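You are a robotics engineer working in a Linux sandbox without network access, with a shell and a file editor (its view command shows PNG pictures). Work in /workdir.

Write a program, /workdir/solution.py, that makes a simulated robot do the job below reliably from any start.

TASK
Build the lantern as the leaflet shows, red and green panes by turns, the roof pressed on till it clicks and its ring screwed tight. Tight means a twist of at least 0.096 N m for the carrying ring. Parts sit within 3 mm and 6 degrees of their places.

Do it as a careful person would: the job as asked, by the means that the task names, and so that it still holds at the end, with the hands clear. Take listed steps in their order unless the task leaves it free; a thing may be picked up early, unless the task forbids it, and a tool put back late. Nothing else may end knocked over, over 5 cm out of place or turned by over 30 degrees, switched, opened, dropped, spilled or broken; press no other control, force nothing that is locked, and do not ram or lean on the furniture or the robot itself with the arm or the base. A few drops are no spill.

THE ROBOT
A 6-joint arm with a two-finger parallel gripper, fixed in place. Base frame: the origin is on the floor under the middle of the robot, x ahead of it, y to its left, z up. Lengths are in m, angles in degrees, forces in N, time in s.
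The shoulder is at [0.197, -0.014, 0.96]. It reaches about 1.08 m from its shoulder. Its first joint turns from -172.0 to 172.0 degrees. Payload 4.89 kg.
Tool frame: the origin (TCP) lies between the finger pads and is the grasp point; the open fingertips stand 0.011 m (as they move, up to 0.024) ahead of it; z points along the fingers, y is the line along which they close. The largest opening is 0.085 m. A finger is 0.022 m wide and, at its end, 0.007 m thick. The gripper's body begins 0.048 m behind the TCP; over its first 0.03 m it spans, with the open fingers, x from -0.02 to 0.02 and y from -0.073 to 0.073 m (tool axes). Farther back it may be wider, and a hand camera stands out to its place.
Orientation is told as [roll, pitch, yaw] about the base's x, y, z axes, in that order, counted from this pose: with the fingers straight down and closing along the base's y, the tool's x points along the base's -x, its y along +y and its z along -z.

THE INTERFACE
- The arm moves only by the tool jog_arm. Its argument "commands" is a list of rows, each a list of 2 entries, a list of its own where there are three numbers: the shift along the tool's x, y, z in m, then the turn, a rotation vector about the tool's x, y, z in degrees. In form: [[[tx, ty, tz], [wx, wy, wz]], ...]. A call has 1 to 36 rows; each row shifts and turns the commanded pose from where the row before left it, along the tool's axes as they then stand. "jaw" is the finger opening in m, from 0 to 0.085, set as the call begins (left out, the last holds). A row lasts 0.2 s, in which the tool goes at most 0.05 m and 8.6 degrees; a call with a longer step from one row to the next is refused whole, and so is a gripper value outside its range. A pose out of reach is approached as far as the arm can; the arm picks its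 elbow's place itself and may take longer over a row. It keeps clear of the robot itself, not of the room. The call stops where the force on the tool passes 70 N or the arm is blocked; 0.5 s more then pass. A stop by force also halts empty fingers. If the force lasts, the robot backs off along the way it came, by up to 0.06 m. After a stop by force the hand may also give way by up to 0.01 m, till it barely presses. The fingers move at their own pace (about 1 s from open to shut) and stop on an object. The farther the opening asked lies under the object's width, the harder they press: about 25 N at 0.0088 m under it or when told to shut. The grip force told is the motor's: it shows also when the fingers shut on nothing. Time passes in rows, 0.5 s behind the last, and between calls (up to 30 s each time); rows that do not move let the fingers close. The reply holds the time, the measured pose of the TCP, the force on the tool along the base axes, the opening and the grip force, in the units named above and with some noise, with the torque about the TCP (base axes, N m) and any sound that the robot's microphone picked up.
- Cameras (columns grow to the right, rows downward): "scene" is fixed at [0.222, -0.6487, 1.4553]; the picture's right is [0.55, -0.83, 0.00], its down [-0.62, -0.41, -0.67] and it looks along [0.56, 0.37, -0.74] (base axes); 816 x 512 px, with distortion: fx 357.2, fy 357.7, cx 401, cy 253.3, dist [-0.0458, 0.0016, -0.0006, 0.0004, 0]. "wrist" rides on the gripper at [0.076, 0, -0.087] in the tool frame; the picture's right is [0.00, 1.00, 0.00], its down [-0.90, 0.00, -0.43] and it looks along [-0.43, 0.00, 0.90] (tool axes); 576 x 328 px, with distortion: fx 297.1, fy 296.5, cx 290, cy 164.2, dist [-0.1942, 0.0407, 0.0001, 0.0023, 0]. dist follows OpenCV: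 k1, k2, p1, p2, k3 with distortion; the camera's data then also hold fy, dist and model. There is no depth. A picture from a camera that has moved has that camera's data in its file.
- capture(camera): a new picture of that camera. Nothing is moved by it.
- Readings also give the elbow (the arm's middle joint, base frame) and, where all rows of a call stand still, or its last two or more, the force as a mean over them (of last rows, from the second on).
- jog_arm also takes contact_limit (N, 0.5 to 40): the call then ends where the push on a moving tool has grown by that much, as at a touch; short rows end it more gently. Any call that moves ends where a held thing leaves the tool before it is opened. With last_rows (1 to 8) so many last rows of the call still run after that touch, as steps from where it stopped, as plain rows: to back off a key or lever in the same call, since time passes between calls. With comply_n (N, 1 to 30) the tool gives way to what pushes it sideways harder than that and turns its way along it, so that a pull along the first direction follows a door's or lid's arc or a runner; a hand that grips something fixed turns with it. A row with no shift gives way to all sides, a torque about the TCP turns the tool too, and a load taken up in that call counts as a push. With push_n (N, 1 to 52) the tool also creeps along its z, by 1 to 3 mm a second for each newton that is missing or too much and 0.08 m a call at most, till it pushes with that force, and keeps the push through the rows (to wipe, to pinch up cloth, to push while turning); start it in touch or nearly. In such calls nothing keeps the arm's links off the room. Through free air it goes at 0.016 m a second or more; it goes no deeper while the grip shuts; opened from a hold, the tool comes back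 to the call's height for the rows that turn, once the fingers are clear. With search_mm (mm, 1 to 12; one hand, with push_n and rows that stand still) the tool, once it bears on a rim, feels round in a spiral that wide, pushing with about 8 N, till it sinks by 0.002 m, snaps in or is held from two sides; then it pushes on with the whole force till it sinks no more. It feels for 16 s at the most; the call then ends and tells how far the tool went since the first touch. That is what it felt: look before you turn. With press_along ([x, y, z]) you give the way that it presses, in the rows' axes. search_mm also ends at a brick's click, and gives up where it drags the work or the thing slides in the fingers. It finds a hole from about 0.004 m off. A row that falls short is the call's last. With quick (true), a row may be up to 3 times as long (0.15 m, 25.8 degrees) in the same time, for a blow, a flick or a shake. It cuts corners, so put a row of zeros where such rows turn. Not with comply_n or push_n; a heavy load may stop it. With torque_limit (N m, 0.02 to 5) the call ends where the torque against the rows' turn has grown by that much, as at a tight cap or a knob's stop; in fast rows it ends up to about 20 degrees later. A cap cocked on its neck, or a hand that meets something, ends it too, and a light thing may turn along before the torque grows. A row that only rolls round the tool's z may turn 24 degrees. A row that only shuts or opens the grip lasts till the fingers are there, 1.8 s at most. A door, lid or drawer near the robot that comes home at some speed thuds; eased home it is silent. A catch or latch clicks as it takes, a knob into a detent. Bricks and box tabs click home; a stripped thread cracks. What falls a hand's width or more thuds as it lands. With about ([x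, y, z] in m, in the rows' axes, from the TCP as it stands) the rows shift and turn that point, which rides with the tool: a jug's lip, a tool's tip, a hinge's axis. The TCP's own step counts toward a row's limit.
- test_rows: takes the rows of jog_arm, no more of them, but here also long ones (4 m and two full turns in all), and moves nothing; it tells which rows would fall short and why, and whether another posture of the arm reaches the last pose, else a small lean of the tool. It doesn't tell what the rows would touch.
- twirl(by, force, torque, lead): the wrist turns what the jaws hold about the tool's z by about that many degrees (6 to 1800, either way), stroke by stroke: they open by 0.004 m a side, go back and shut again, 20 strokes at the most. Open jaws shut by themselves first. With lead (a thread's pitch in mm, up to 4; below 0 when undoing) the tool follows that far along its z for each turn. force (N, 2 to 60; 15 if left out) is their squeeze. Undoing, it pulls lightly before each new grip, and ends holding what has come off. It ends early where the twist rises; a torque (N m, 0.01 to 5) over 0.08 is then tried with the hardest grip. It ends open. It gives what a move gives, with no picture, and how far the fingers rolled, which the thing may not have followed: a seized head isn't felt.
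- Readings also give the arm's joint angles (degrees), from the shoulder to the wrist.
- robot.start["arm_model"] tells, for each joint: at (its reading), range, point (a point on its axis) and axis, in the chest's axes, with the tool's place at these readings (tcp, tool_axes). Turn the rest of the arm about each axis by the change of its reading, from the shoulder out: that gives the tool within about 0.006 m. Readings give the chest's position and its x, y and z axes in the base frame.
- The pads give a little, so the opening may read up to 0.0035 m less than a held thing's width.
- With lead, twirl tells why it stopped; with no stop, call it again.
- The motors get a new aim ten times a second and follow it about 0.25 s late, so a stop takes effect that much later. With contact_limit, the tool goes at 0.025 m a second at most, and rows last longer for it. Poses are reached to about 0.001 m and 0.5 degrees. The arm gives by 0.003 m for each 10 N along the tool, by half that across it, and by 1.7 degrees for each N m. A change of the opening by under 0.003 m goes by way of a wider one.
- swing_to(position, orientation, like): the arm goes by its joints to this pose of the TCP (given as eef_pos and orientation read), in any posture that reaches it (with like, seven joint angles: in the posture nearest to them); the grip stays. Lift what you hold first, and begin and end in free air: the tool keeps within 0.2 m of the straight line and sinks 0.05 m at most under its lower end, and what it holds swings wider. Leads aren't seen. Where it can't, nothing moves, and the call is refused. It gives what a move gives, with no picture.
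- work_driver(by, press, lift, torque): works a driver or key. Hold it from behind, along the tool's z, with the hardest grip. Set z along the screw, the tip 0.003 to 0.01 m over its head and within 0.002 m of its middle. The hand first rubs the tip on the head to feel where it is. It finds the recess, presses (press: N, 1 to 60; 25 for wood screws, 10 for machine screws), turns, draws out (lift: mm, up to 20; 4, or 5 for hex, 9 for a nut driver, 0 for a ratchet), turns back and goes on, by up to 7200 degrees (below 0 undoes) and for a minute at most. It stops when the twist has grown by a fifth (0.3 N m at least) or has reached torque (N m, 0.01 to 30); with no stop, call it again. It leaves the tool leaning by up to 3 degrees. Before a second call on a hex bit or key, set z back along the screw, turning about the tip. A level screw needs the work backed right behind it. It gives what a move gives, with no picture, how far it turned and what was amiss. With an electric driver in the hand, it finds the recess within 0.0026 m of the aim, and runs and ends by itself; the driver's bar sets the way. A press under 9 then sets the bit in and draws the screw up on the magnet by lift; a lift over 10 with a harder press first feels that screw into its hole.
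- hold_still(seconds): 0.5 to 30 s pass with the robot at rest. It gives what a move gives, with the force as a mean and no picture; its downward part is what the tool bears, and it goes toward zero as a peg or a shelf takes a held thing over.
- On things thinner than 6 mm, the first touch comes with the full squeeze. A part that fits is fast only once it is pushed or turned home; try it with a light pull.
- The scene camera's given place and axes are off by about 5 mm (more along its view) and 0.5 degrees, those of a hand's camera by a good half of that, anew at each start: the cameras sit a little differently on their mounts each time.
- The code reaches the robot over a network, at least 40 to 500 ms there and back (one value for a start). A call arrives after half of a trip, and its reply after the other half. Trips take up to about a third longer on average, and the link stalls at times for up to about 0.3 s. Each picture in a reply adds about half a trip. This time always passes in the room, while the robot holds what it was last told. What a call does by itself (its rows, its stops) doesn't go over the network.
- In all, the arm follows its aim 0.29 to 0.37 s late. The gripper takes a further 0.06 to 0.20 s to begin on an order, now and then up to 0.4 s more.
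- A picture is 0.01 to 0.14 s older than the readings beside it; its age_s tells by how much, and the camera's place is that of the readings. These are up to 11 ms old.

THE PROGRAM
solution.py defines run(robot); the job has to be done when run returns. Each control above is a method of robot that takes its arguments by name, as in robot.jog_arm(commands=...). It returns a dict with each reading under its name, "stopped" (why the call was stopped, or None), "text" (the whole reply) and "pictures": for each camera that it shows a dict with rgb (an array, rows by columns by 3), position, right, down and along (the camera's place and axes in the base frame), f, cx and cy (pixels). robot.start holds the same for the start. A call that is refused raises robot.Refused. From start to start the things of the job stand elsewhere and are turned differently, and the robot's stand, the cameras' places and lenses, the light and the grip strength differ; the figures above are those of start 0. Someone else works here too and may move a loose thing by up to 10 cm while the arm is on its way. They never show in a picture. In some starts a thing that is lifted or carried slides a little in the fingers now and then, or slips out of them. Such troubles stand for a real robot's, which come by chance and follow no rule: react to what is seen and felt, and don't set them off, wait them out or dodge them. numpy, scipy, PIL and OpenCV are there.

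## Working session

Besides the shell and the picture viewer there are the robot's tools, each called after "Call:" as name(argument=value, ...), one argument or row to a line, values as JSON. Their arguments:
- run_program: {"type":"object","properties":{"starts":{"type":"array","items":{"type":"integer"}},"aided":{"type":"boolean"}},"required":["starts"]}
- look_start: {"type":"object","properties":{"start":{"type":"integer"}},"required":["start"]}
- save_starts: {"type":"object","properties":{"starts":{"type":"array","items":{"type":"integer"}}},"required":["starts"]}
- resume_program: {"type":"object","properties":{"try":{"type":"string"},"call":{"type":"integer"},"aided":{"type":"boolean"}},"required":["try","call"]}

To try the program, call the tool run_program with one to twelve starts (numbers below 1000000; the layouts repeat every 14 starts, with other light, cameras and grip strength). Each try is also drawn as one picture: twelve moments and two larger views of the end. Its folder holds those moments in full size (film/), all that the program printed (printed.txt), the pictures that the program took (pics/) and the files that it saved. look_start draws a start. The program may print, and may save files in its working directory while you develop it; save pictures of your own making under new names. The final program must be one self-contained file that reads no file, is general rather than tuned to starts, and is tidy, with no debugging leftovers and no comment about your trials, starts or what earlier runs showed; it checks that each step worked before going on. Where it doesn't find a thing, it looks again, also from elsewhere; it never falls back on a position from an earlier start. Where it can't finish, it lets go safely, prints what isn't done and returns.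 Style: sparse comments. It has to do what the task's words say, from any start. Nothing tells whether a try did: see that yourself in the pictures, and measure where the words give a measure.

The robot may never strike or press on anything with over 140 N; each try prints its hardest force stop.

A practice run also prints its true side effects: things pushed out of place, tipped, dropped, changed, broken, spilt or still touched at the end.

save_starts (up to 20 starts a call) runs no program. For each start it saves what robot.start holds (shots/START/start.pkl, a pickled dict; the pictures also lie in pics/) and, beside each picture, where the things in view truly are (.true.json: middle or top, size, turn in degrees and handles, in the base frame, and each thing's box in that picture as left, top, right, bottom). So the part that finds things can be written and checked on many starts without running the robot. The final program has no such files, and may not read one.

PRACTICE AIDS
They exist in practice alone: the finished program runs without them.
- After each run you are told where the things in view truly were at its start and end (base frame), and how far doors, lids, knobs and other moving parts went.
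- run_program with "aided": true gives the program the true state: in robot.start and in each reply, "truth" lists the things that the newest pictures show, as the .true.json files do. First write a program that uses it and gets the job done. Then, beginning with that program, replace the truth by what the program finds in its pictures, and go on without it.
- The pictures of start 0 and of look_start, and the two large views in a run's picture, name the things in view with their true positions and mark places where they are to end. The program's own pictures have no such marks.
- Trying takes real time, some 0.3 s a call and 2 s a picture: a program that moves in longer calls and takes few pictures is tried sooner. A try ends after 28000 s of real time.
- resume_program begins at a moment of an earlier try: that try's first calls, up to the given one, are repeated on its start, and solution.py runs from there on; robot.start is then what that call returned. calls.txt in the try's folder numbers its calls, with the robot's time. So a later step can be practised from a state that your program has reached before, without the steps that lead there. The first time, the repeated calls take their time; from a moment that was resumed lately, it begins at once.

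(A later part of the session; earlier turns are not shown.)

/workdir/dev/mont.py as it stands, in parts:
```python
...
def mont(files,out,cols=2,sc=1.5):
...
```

```bash
cd /workdir; cat dev/vis0.py; cat dev/g2.py; cat dev/e8.py; cat dev/mont.py
```

```text
import numpy as np, cv2, pickle, glob
from scipy.spatial.transform import Rotation as Rot
np.set_printoptions(precision=3,suppress=True,linewidth=200)
class Shot:
    def __init__(s,d):
        s.d=d; s.rgb=d['rgb'].astype(np.float32)
        s.C0=Rot.from_matrix(np.array([d['right'],d['down'],d['along']]).T).as_matrix(); s.p0=np.array(d['position'],float)
        s.f=np.array([d['f'],d['fy']]); s.c=np.array([d['cx'],d['cy']]); s.k=np.array(d['dist'])
        s.mount(np.zeros(6))
        R,G,B=[s.rgb[...,i] for i in range(3)]
        m=(R>G*1.12)&(R<G*1.7)&(G>B*1.05)&(G<B*1.6)&(G>45)
        s.wood=np.median(s.rgb[m],axis=0)
        n=s.rgb/s.wood
        s.n=n
        s.yel=(n[...,0]*.3+n[...,1]*.7-n[...,2]).astype(np.float32)
        s.lum=(n[...,0]*.3+n[...,1]*.7).astype(np.float32)
    def mount(s,h):
        s.C=s.C0@Rot.from_rotvec(h[3:6]).as_matrix(); s.p=s.p0+s.C0@h[:3]
        s.h=h
    def flat(s,P):
        q=(P-s.p)@s.C; return q[...,:2]/np.maximum(q[...,2:],1e-3)
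    def bend(s,q):
        x,y=q[...,0],q[...,1]; r=x*x+y*y; k=s.k; g=1+r*(k[0]+r*k[1])
        o=np.stack([x*g+2*k[2]*x*y+k[3]*(r+2*x*x),y*g+k[2]*(r+2*y*y)+2*k[3]*x*y],-1)
        if len(s.h)>6: return o*s.f*(1+s.h[6])+s.c+s.h[7:9]*300
        return o*s.f+s.c
    def px(s,P): return s.bend(s.flat(P))
    def ray(s,uv):
        K=np.array([[s.f[0],0,s.c[0]],[0,s.f[1],s.c[1]],[0,0,1]])
        x=cv2.undistortPoints(np.array([[uv]],float),K,s.k)[0,0]
        return s.C@np.array([x[0],x[1],1])
    def onz(s,uv,z):
        r=s.ray(uv); return s.p+r*(z-s.p[2])/r[2]
def load(run,i): return Shot(pickle.load(open(glob.glob(f'runs/{run}*/snap_{i:03d}_*')[0],'rb')))
def circle(r,z,n=48,a0=0):
    a=a0+np.arange(n)*2*np.pi/n
    return np.stack([r*np.cos(a),r*np.sin(a),np.full(n,z)],1)
def lathe(prof,n=48,a0=0): return np.vstack([circle(r,z,n,a0) for r,z in prof])
def box(x0,x1,y0,y1,z0,z1): return np.array([[x,y,z] for x in(x0,x1) for y in(y0,y1) for z in(z0,z1)],float)
def rz(a): c,s=np.cos(a),np.sin(a); return np.array([[c,-s,0],[s,c,0],[0,0,1]])
def outline(shot,parts,gap=3.0):
    hulls=[];S=[];o=0
    for P in parts:
        q=shot.flat(P)*300
        idx=cv2.convexHull(q.astype(np.float32),returnPoints=False)[:,0]
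        a=q[idx]; e=np.roll(a,-1,0)-a; L=np.linalg.norm(e,axis=1)+1e-9
        n=np.stack([e[:,1],-e[:,0]],1)/L[:,None]
        hulls.append((n,(n*a).sum(1)))
        cs=np.r_[0,np.cumsum(L)]; t=np.arange(gap/2,cs[-1],gap); k=np.searchsorted(cs,t)-1; u=(t-cs[k])/L[k]
        S.append(np.c_[idx[k]+o,np.roll(idx,-1)[k]+o,u,a[k]+e[k]*u[:,None],n[k]]); o+=len(P)
    S=np.vstack(S); keep=np.ones(len(S),bool)
    for d in (0.3,3.0):
        x=S[:,3:5]+S[:,5:7]*d
        for n,c in hulls: keep&=((x@n.T-c).max(1)>0)
    S=S[keep&(np.hypot(S[:,3],S[:,4])<400)]
    return S[:,0].astype(int),S[:,1].astype(int),S[:,2:3],S[:,3:5]/300,S[:,5:7]
def sample(img,uv): return cv2.remap(img,uv[...,0].astype(np.float32),uv[...,1].astype(np.float32),cv2.INTER_CUBIC,borderMode=cv2.BORDER_REPLICATE)
def measure(shot,parts,reach,kind='brass'):
    i,j,u,q,n=outline(shot,parts)
    uv=shot.bend(q); t=shot.bend(q+np.c_[-n[:,1],n[:,0]]*1e-3)-uv; t/=np.linalg.norm(t,axis=1)[:,None]; n=np.c_[t[:,1],-t[:,0]]
    s=np.arange(-reach-3,reach+3.01,0.5)
    pts=uv[:,None]+n[:,None]*s[None,:,None]
    img=shot.yel if kind=='brass' else shot.n[...,2].astype(np.float32)
    y=sum(sample(img,pts+t[:,None]*k) for k in(-1,0,1))/3; l=sample(shot.lum,pts)
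    g=(y[:,4:-8]-y[:,8:-4])
    out=y[:,11:-1]/(l[:,11:-1]+.1); inn=y[:,2:-10]/(l[:,2:-10]+.1)
    ok=(out<0.2)&(inn>0.25)&(l[:,11:-1]>0.42) if kind=='brass' else g>0
    pk=np.zeros_like(ok); pk[:,1:-1]=(g[:,1:-1]>=g[:,2:])&(g[:,1:-1]>g[:,:-2])
    sc=np.where(ok&pk&(g>0.1),np.minimum(g,.3)/(1+(s[6:-6]/reach)**2),0)
    k=sc.argmax(1); r=np.arange(len(k)); good=sc[r,k]>0; k=np.clip(k,1,g.shape[1]-2)
    a,b,c=g[r,k-1],g[r,k],g[r,k+1]; d=s[6:-6][k]+0.25*(a-c)/np.minimum(a-2*b+c,-1e-6)
    e=uv+n*d[:,None]; h,w=img.shape
    good&=(e[:,0]>4)&(e[:,0]<w-5)&(e[:,1]>4)&(e[:,1]<h-5)
    return i[good],j[good],u[good],e[good],n[good]
def draw(shot,parts,sc=3,meas=None,crop=True):
    im=cv2.resize(shot.rgb[:,:,::-1].astype(np.uint8),None,fx=sc,fy=sc,interpolation=cv2.INTER_CUBIC)
    uv=shot.bend(outline(shot,parts,1.5)[3])
    for p in (uv+.5)*sc-.5: cv2.circle(im,tuple(np.round(p).astype(int)),0,(255,255,0),-1)
    if meas is not None:
        for p in (meas+.5)*sc-.5: cv2.circle(im,tuple(np.round(p).astype(int)),1,(255,0,255),-1)
    if crop:
        lo=np.maximum((uv.min(0)-10)*sc,0).astype(int); hi=((uv.max(0)+10)*sc).astype(int); im=im[lo[1]:hi[1],lo[0]:hi[0]]
    return im
def tile(ims,out,cols=3):
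    h=max(i.shape[0] for i in ims); w=max(i.shape[1] for i in ims)
    ims=[cv2.copyMakeBorder(i,0,h-i.shape[0],0,w-i.shape[1],0) for i in ims]
    while len(ims)%cols: ims.append(ims[0]*0)
    cv2.imwrite(out,np.vstack([np.hstack(ims[i:i+cols]) for i in range(0,len(ims),cols)]))
def fit(jobs,x,sig,setup,reaches=(8,6,4,3,2,2,2)):
    """jobs: (shot,model(x)->parts,kind); x dict of scalars; sig dict of prior sigmas"""
    names=list(sig); x=dict(x); x0=dict(x)
    for reach in reaches:
        setup(x); M=[measure(s,m(x),reach,k) for s,m,k in jobs]
        def res(x):
            setup(x); cache={}; o=[]
            for (s,m,k),(i,j,u,e,n) in zip(jobs,M):
                if m not in cache: cache[m]=np.vstack(m(x))
                V=cache[m]; o.append(((s.px(V[i]*(1-u)+V[j]*u)-e)*n).sum(1))
            return np.concatenate(o)
        r=res(x); J=np.stack([(res({**x,k:x[k]+1e-5})-r)/1e-5 for k in names],1)
        dx=np.zeros(len(names)); P=np.array([1/sig[k]**2 for k in names]); off=np.array([x[k]-x0[k] for k in names])
        for it in range(6):
            e=r+J@dx; w=1/(1+(e/(0.2*reach))**2)
            H=J.T@(J*w[:,None])+np.diag(P); dx=np.linalg.solve(H,-J.T@(w*r)-P*off)
        for k,d in zip(names,dx): x[k]+=d
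    r=res(x); sd=np.sqrt(np.diag(np.linalg.inv(H)))
    print('n',len(r),'mad',np.median(abs(r)).round(3),'rms',r.std().round(3))
    print(' '.join(f'{k}={x[k]*1000:.2f}({s*1000:.2f})' for k,s in zip(names,sd)))
    return x,M
import sys; sys.path.insert(0,'dev')
from vis0 import *
k=1/np.cos(np.pi/6)
def place(parts,x): return [p@rz(x['yaw']).T+[x['x'],x['y'],x['z']] for p in parts]
def basem(x):
    parts=[lathe([(x['a']*k,x['z0']),(x['a']*k,x['z1']),(x['a2']*k,x['z2'])],6,np.pi/6)]
    for i in range(6):
        Q=rz(i*np.pi/3); A=x['A']; e=x['Rc']
        for sg in(1,-1):
            parts.append(box(A-x['w'],A+x['w'],sg*x['g'],sg*x['g2'],x['z2'],x['H'])@Q.T)
        parts.append((lathe([(x['rc'],x['z2']),(x['rc'],x['H'])],16)+[e/k,e/2,0])@Q.T)
    return place(parts,x)
shots=[load('002',i) for i in range(2,15)]+[load('003',i) for i in range(0,5)]
x=pickle.load(open('dev/basefit.pkl','rb')); x.update(A=.0537,w=.0036,Rc=.062,rc=.0036,g2=.03,H=.11)
def setup(x):
    for s in shots: s.mount(np.array([x[f'h{i}'] for i in range(6)]))
sig=dict(x=.01,y=.01,yaw=.1,**{f'h{i}':.01 for i in range(6)},**{k:.002 for k in 'a a2 z0 z1 z2 A w g g2 H Rc rc'.split()})
x,M=fit([(s,basem,'brass') for s in shots],x,sig,setup,(3,2,2,2))
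h=np.array([x[f'h{i}'] for i in range(6)]); np.save('dev/h0.npy',h)
def L(lst):
    o=[load(*a) for a in lst]
    for s in o: s.mount(h)
    return o
def stack(prof,n=48,a0=0): return [lathe(prof[i:i+2],n,a0) for i in range(len(prof)-1)]
def roofm(x):
    return place([lathe([(x['a']*k,0),(x['a']*k,x['z1']),(x['a2']*k,x['z2'])],6,np.pi/6),
      lathe([(x['a2']*k,x['z2']),(x['a3']*k,x['z3']),(x['a4']*k,x['z4']),(x['rk']*k,x['z5'])],6,np.pi/6),
      lathe([(x['rk'],.04),(x['rk'],x['zk'])]),lathe([(x['rs'],.05),(x['rs'],x['zs'])],16)],x)
sh=L([('002',i) for i in (15,16,17,18)]+[('003',i) for i in (0,1,5)])
x=dict(x=.6,y=-.54,z=.74,yaw=np.radians(127),a=.063,z1=.008,a2=.054,z2=.017,a3=.042,z3=.034,a4=.028,z4=.045,z5=.052,rk=.011,zk=.066,rs=.0025,zs=.074)
sig={k:.003 for k in x if k!='z'}; sig['yaw']=.1
x,M=fit([(s,roofm,'brass') for s in sh],x,sig,lambda x:0)
ims=[draw(sh[i],roofm(x),3,M[i][3]) for i in (2,6)]
def cupm(x):
    return place([lathe([(x['rf'],0),(x['rf'],x['zf']),(x['rs'],x['z1'])]),lathe([(x['rs'],.005),(x['rs'],.04)]),lathe([(x['rs'],x['z2']),(x['R'],x['z3']),(x['R'],x['H'])])],x)
sh=L([('002',i) for i in (22,24,25,26)]+[('003',i) for i in (13,14)])
x=dict(x=.898,y=-.125,z=.74,yaw=0,rf=.015,zf=.002,z1=.008,rs=.007,z2=.035,R=.0225,z3=.042,H=.05)
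sig={k:.003 for k in x if k not in('z','yaw')}
x,M=fit([(s,cupm,'brass') for s in sh],x,sig,lambda x:0)
ims+=[draw(sh[i],cupm(x),5,M[i][3]) for i in (4,)]
def ringm(x):
    parts=[lathe([(x['rf'],0),(x['rf'],x['zf']),(x['rs'],x['z1'])]),lathe([(x['rs'],.003),(x['rs'],x['z2']),(.003,x['z2']+.003)])]
    a=np.arange(25)*np.pi/12; b=np.arange(12)*np.pi/6
    T=np.stack([(x['R']+x['r']*np.cos(b))[None]*np.cos(a)[:,None],np.tile(x['r']*np.sin(b),(25,1)),x['zc']+(x['R']+x['r']*np.cos(b))[None]*np.sin(a)[:,None]],-1)
    return place(parts+[T[i:i+2].reshape(-1,3) for i in range(24)],x)
sh=L([('002',i) for i in (15,17,19)]+[('003',i) for i in (5,6,7,8,9)])
x=dict(x=.493,y=-.727,z=.74,yaw=np.radians(45),rf=.01,zf=.002,z1=.005,rs=.0068,z2=.014,R=.014,r=.0027,zc=.032)
sig={k:.003 for k in x if k not in('z',)}; sig['yaw']=.5
x,M=fit([(s,ringm,'brass') for s in sh],x,sig,lambda x:0)
ims+=[draw(sh[i],ringm(x),5,M[i][3]) for i in (4,5)]
def team(x): return place([lathe([(x['R'],x['H']-1e-5),(x['R'],x['H'])])],x)
sh=L([('002',i) for i in (2,3,4,22,23,24,25,26)]+[('003',i) for i in (12,14)])
x=dict(x=.859,y=-.205,z=.74,yaw=0,R=.018,H=.016)
x,M=fit([(s,team,'white') for s in sh],x,dict(x=.01,y=.01,R=.003,H=.003),lambda x:0)
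ims+=[draw(sh[i],team(x),5,M[i][3]) for i in (9,)]
tile(ims,'v/a.png')
def polar(r,pan,z): return np.array([0.06+r*np.cos(np.radians(pan)),r*np.sin(np.radians(pan)),z])
def run(robot):
    a=Arm(robot); T=robot.start['truth']
    g=lambda n:[np.array(t['centre']) for t in T if n in t['name']]
    a.go([a.p[0],a.p[1],1.12],a.R)
    for pan in (-65,-40,-15,10):
        a.go(polar(0.62,pan,1.13),down(pan),still=1); a.snap('survey')
    def clip(p,rmax):
        p=np.array(p); d=p[:2]-[0.06,0]; r=np.linalg.norm(d)
        if r>rmax: p[:2]=[0.06,0]+d*rmax/r
        return p
    b=g('lantern base')[0]; pan=np.degrees(np.arctan2(b[1],b[0]-.06))
    if np.hypot(b[0]-.06,b[1])<0.885:
      for dy,el in ((-130,25),(-60,45),(0,8 if np.hypot(b[0]-.06,b[1])<0.76 else 25),(60,45),(130,25)):
        p,R=view([b[0],b[1],0.80],0.23,pan+dy,el); p=clip(p,0.88 if el==25 else 0.95); a.go([p[0],p[1],max(p[2],0.915)],R,still=1); a.snap('cal')
    a.go(clip([a.p[0],a.p[1],0.95],0.85),down(pan))
    for n,z,w in (('cup',0.87,0.065),('tea',0.85,0.06),('glass',0.88,0.016),('band',0.85,0.016),('roof',0.89,0.05)):
        c=g(n); c=c[min(3,len(c)-1)]
        p=clip([c[0],c[1],0.95],0.87); R=down(-45)
        a.go(p,R,jaw=w)
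        far=np.linalg.norm(p[:2]-c[:2])>0.02 or np.linalg.norm(c[:2]-b[:2])<0.2
        a.go([p[0],p[1],max(z,0.885) if far else z],R,still=1); a.snap(n); a.go(p,R)
import sys,glob,pickle,cv2,numpy as np
def mont(files,out,cols=2,sc=1.5):
    ims=[]
    for f in files:
        if f.endswith('pkl'): im=pickle.load(open(f,'rb'))['rgb'][:,:,::-1].copy()
        else: im=cv2.imread(f)
        im=cv2.resize(im,None,fx=sc,fy=sc,interpolation=cv2.INTER_CUBIC)
        cv2.putText(im,f.split('/')[-1][:-4],(5,15),0,0.5,(0,255,255),1)
        ims.append(im)
    while len(ims)%cols: ims.append(ims[0]*0)
    cv2.imwrite(out,np.vstack([np.hstack(ims[i:i+cols]) for i in range(0,len(ims),cols)]))
if __name__=='__main__':
    run=sys.argv[1]; ids=[int(x) for x in sys.argv[2].split(',')]
    fs=[glob.glob(f'runs/{run}*/snap_{i:03d}_*')[0] for i in ids]
    mont(fs,sys.argv[3],int(sys.argv[4]) if len(sys.argv)>4 else 2,float(sys.argv[5]) if len(sys.argv)>5 else 1.5)
```

```bash
cd /workdir; python3 dev/mont.py 011_start1/ 0,1,2,3 v/a.png 2 1.5 2>/dev/null || true; cat > dev/mont2.py <<'E'
import sys,glob; sys.path.insert(0,'dev')
from mont import mont
fs=[glob.glob(f'runs/{sys.argv[1]}/snap_{int(i):03d}_*')[0] for i in sys.argv[2].split(',')]
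mont(fs,sys.argv[3],int(sys.argv[4]) if len(sys.argv)>4 else 2,float(sys.argv[5]) if len(sys.argv)>5 else 1.5)
E
python3 dev/mont2.py 011_start1 0,1,2,3 v/a.png 2 1.5; python3 dev/mont2.py 011_start3 0,1,2,3 v/b.png 2 1.5
```

```text
(no output)
```

View /workdir/v/a.png

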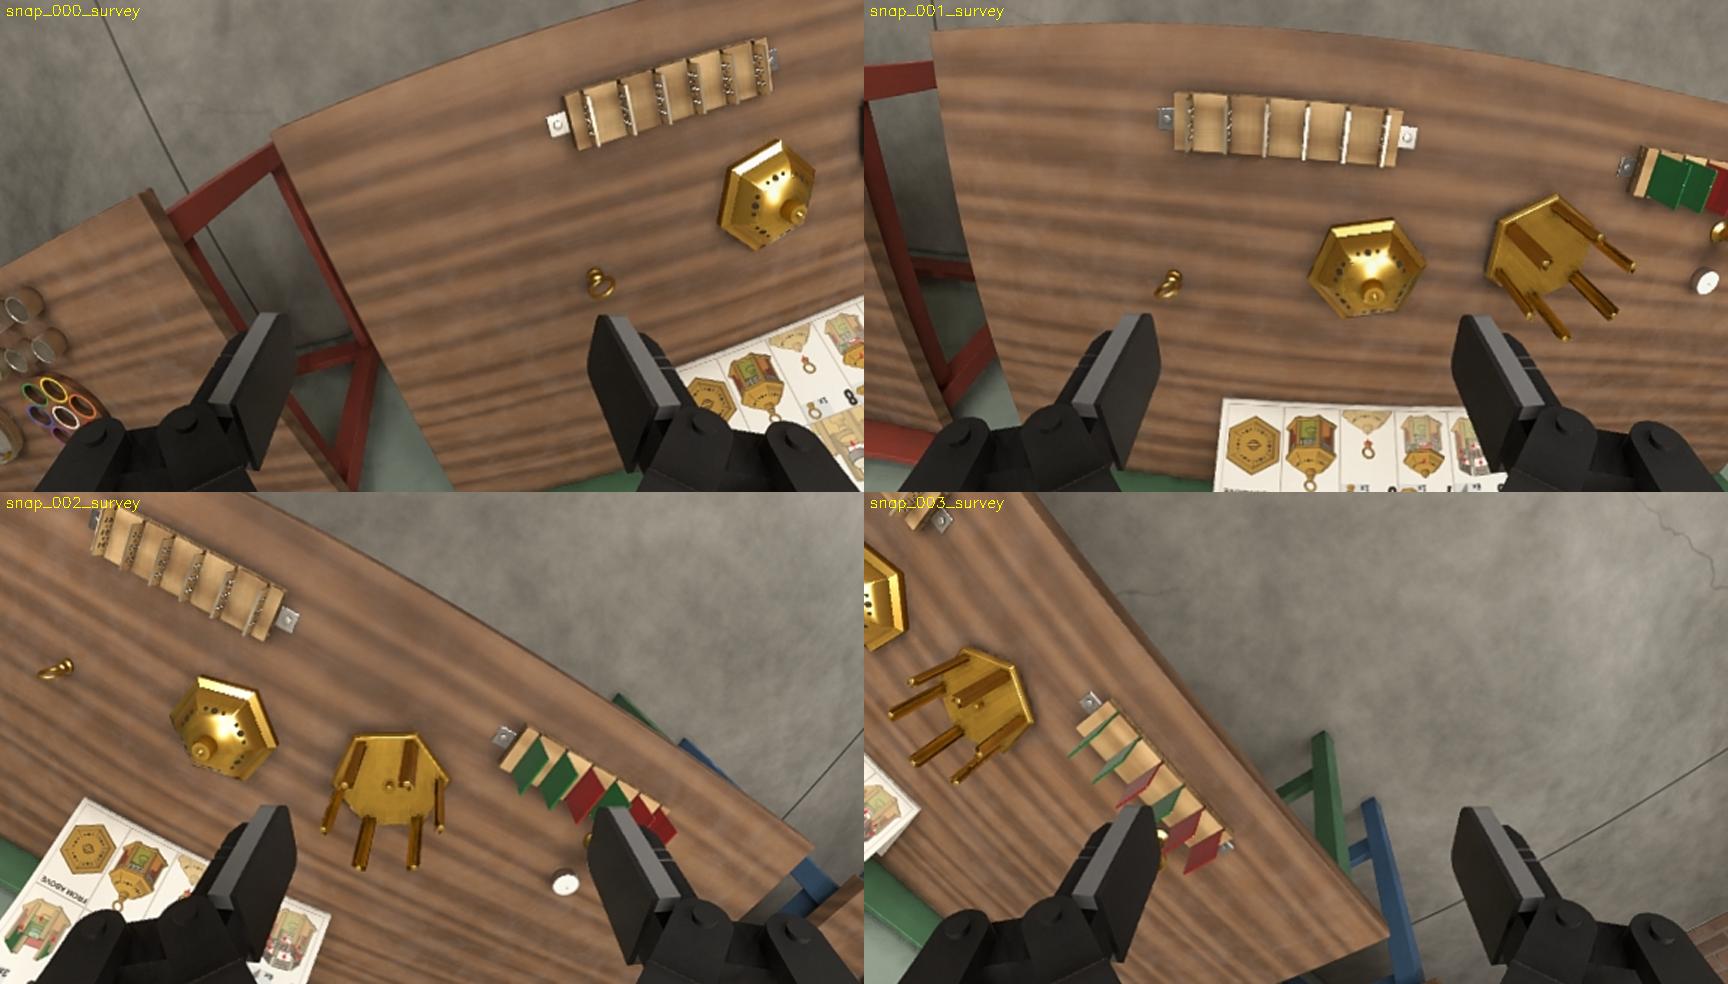

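View /workdir/v/b.png

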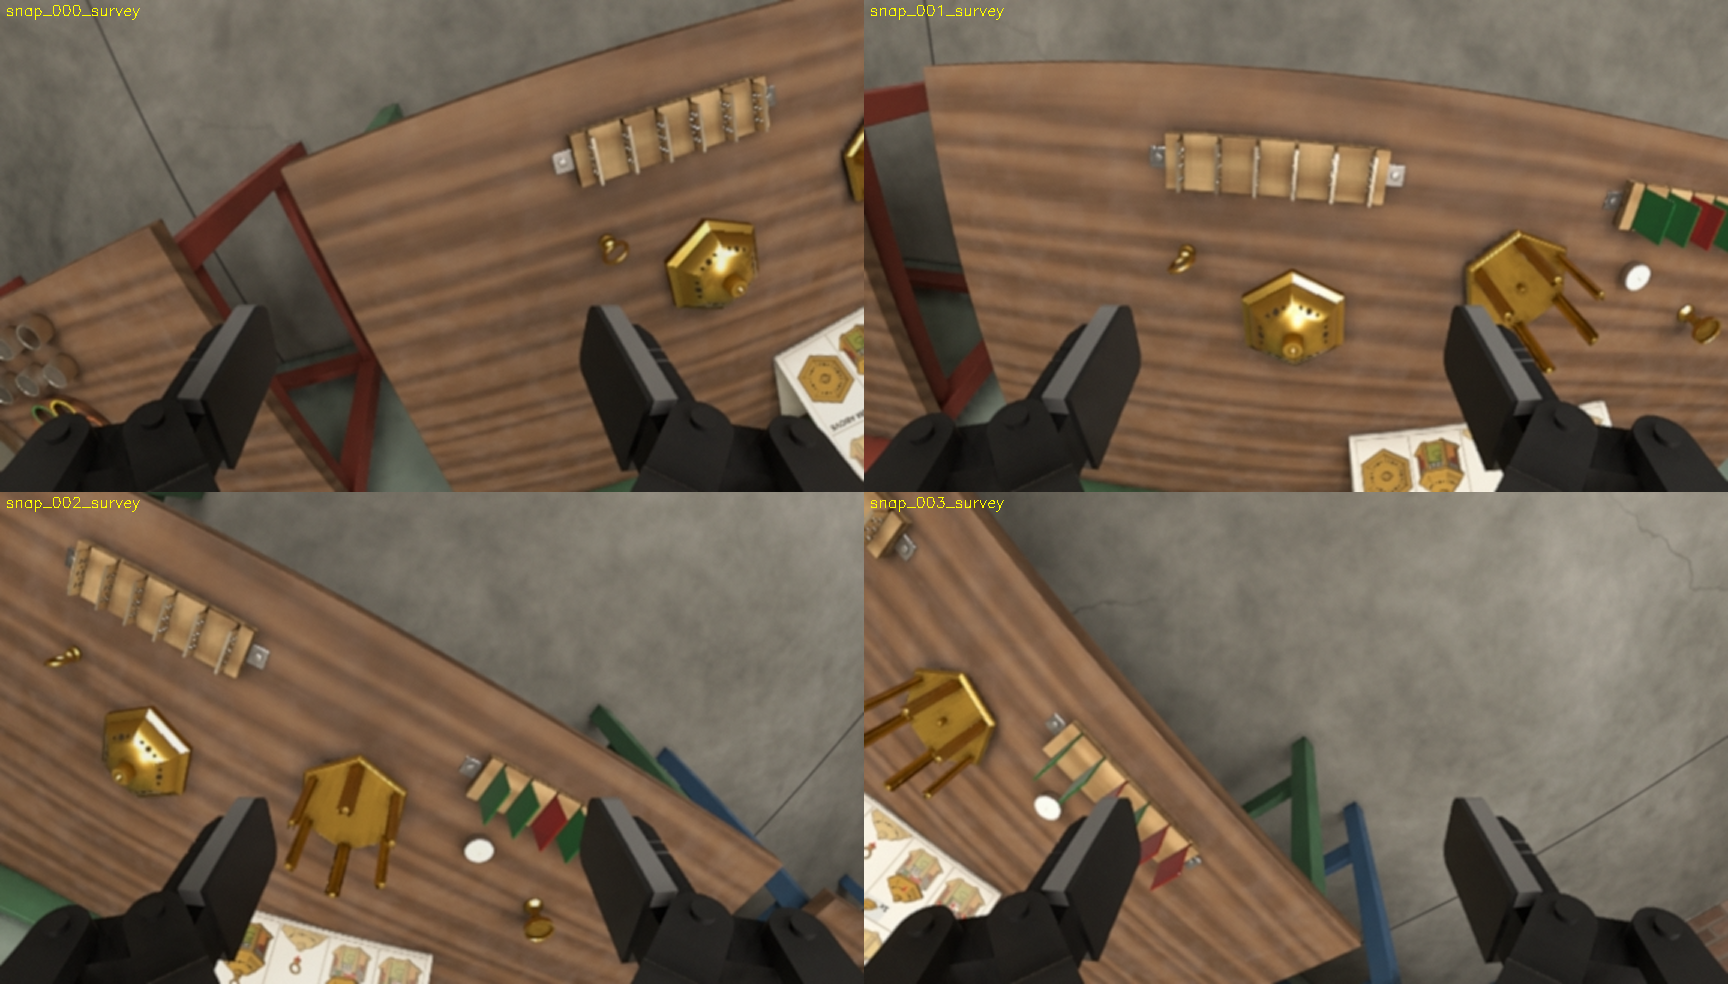

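```bash
cd /workdir; ls runs/011_start3 runs/011_start10 | head -60; python3 dev/mont2.py 011_start3 4,5,6,7,8,9,10,11,12 v/a.png 3 1.1; python3 dev/mont2.py 011_start10 4,5,6,7,8,9,10,11,12 v/b.png 3 1.1
```

```text
runs/011_start10:
calls.txt
film
film.png
pics
printed.txt
snap_000_survey.pkl
snap_001_survey.pkl
snap_002_survey.pkl
snap_003_survey.pkl
snap_004_cal.pkl
snap_005_cal.pkl
snap_006_cal.pkl
snap_007_cal.pkl
snap_008_cal.pkl
snap_009_cup.pkl
snap_010_tea.pkl
snap_011_glass.pkl
snap_012_band.pkl
snap_013_roof.pkl
solution.py

runs/011_start3:
calls.txt
film
film.png
pics
printed.txt
snap_000_survey.pkl
snap_001_survey.pkl
snap_002_survey.pkl
snap_003_survey.pkl
snap_004_cal.pkl
snap_005_cal.pkl
snap_006_cal.pkl
snap_007_cal.pkl
snap_008_cal.pkl
snap_009_cup.pkl
snap_010_tea.pkl
snap_011_glass.pkl
snap_012_band.pkl
snap_013_roof.pkl
solution.py
```

View /workdir/v/a.png

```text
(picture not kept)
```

View /workdir/v/b.png

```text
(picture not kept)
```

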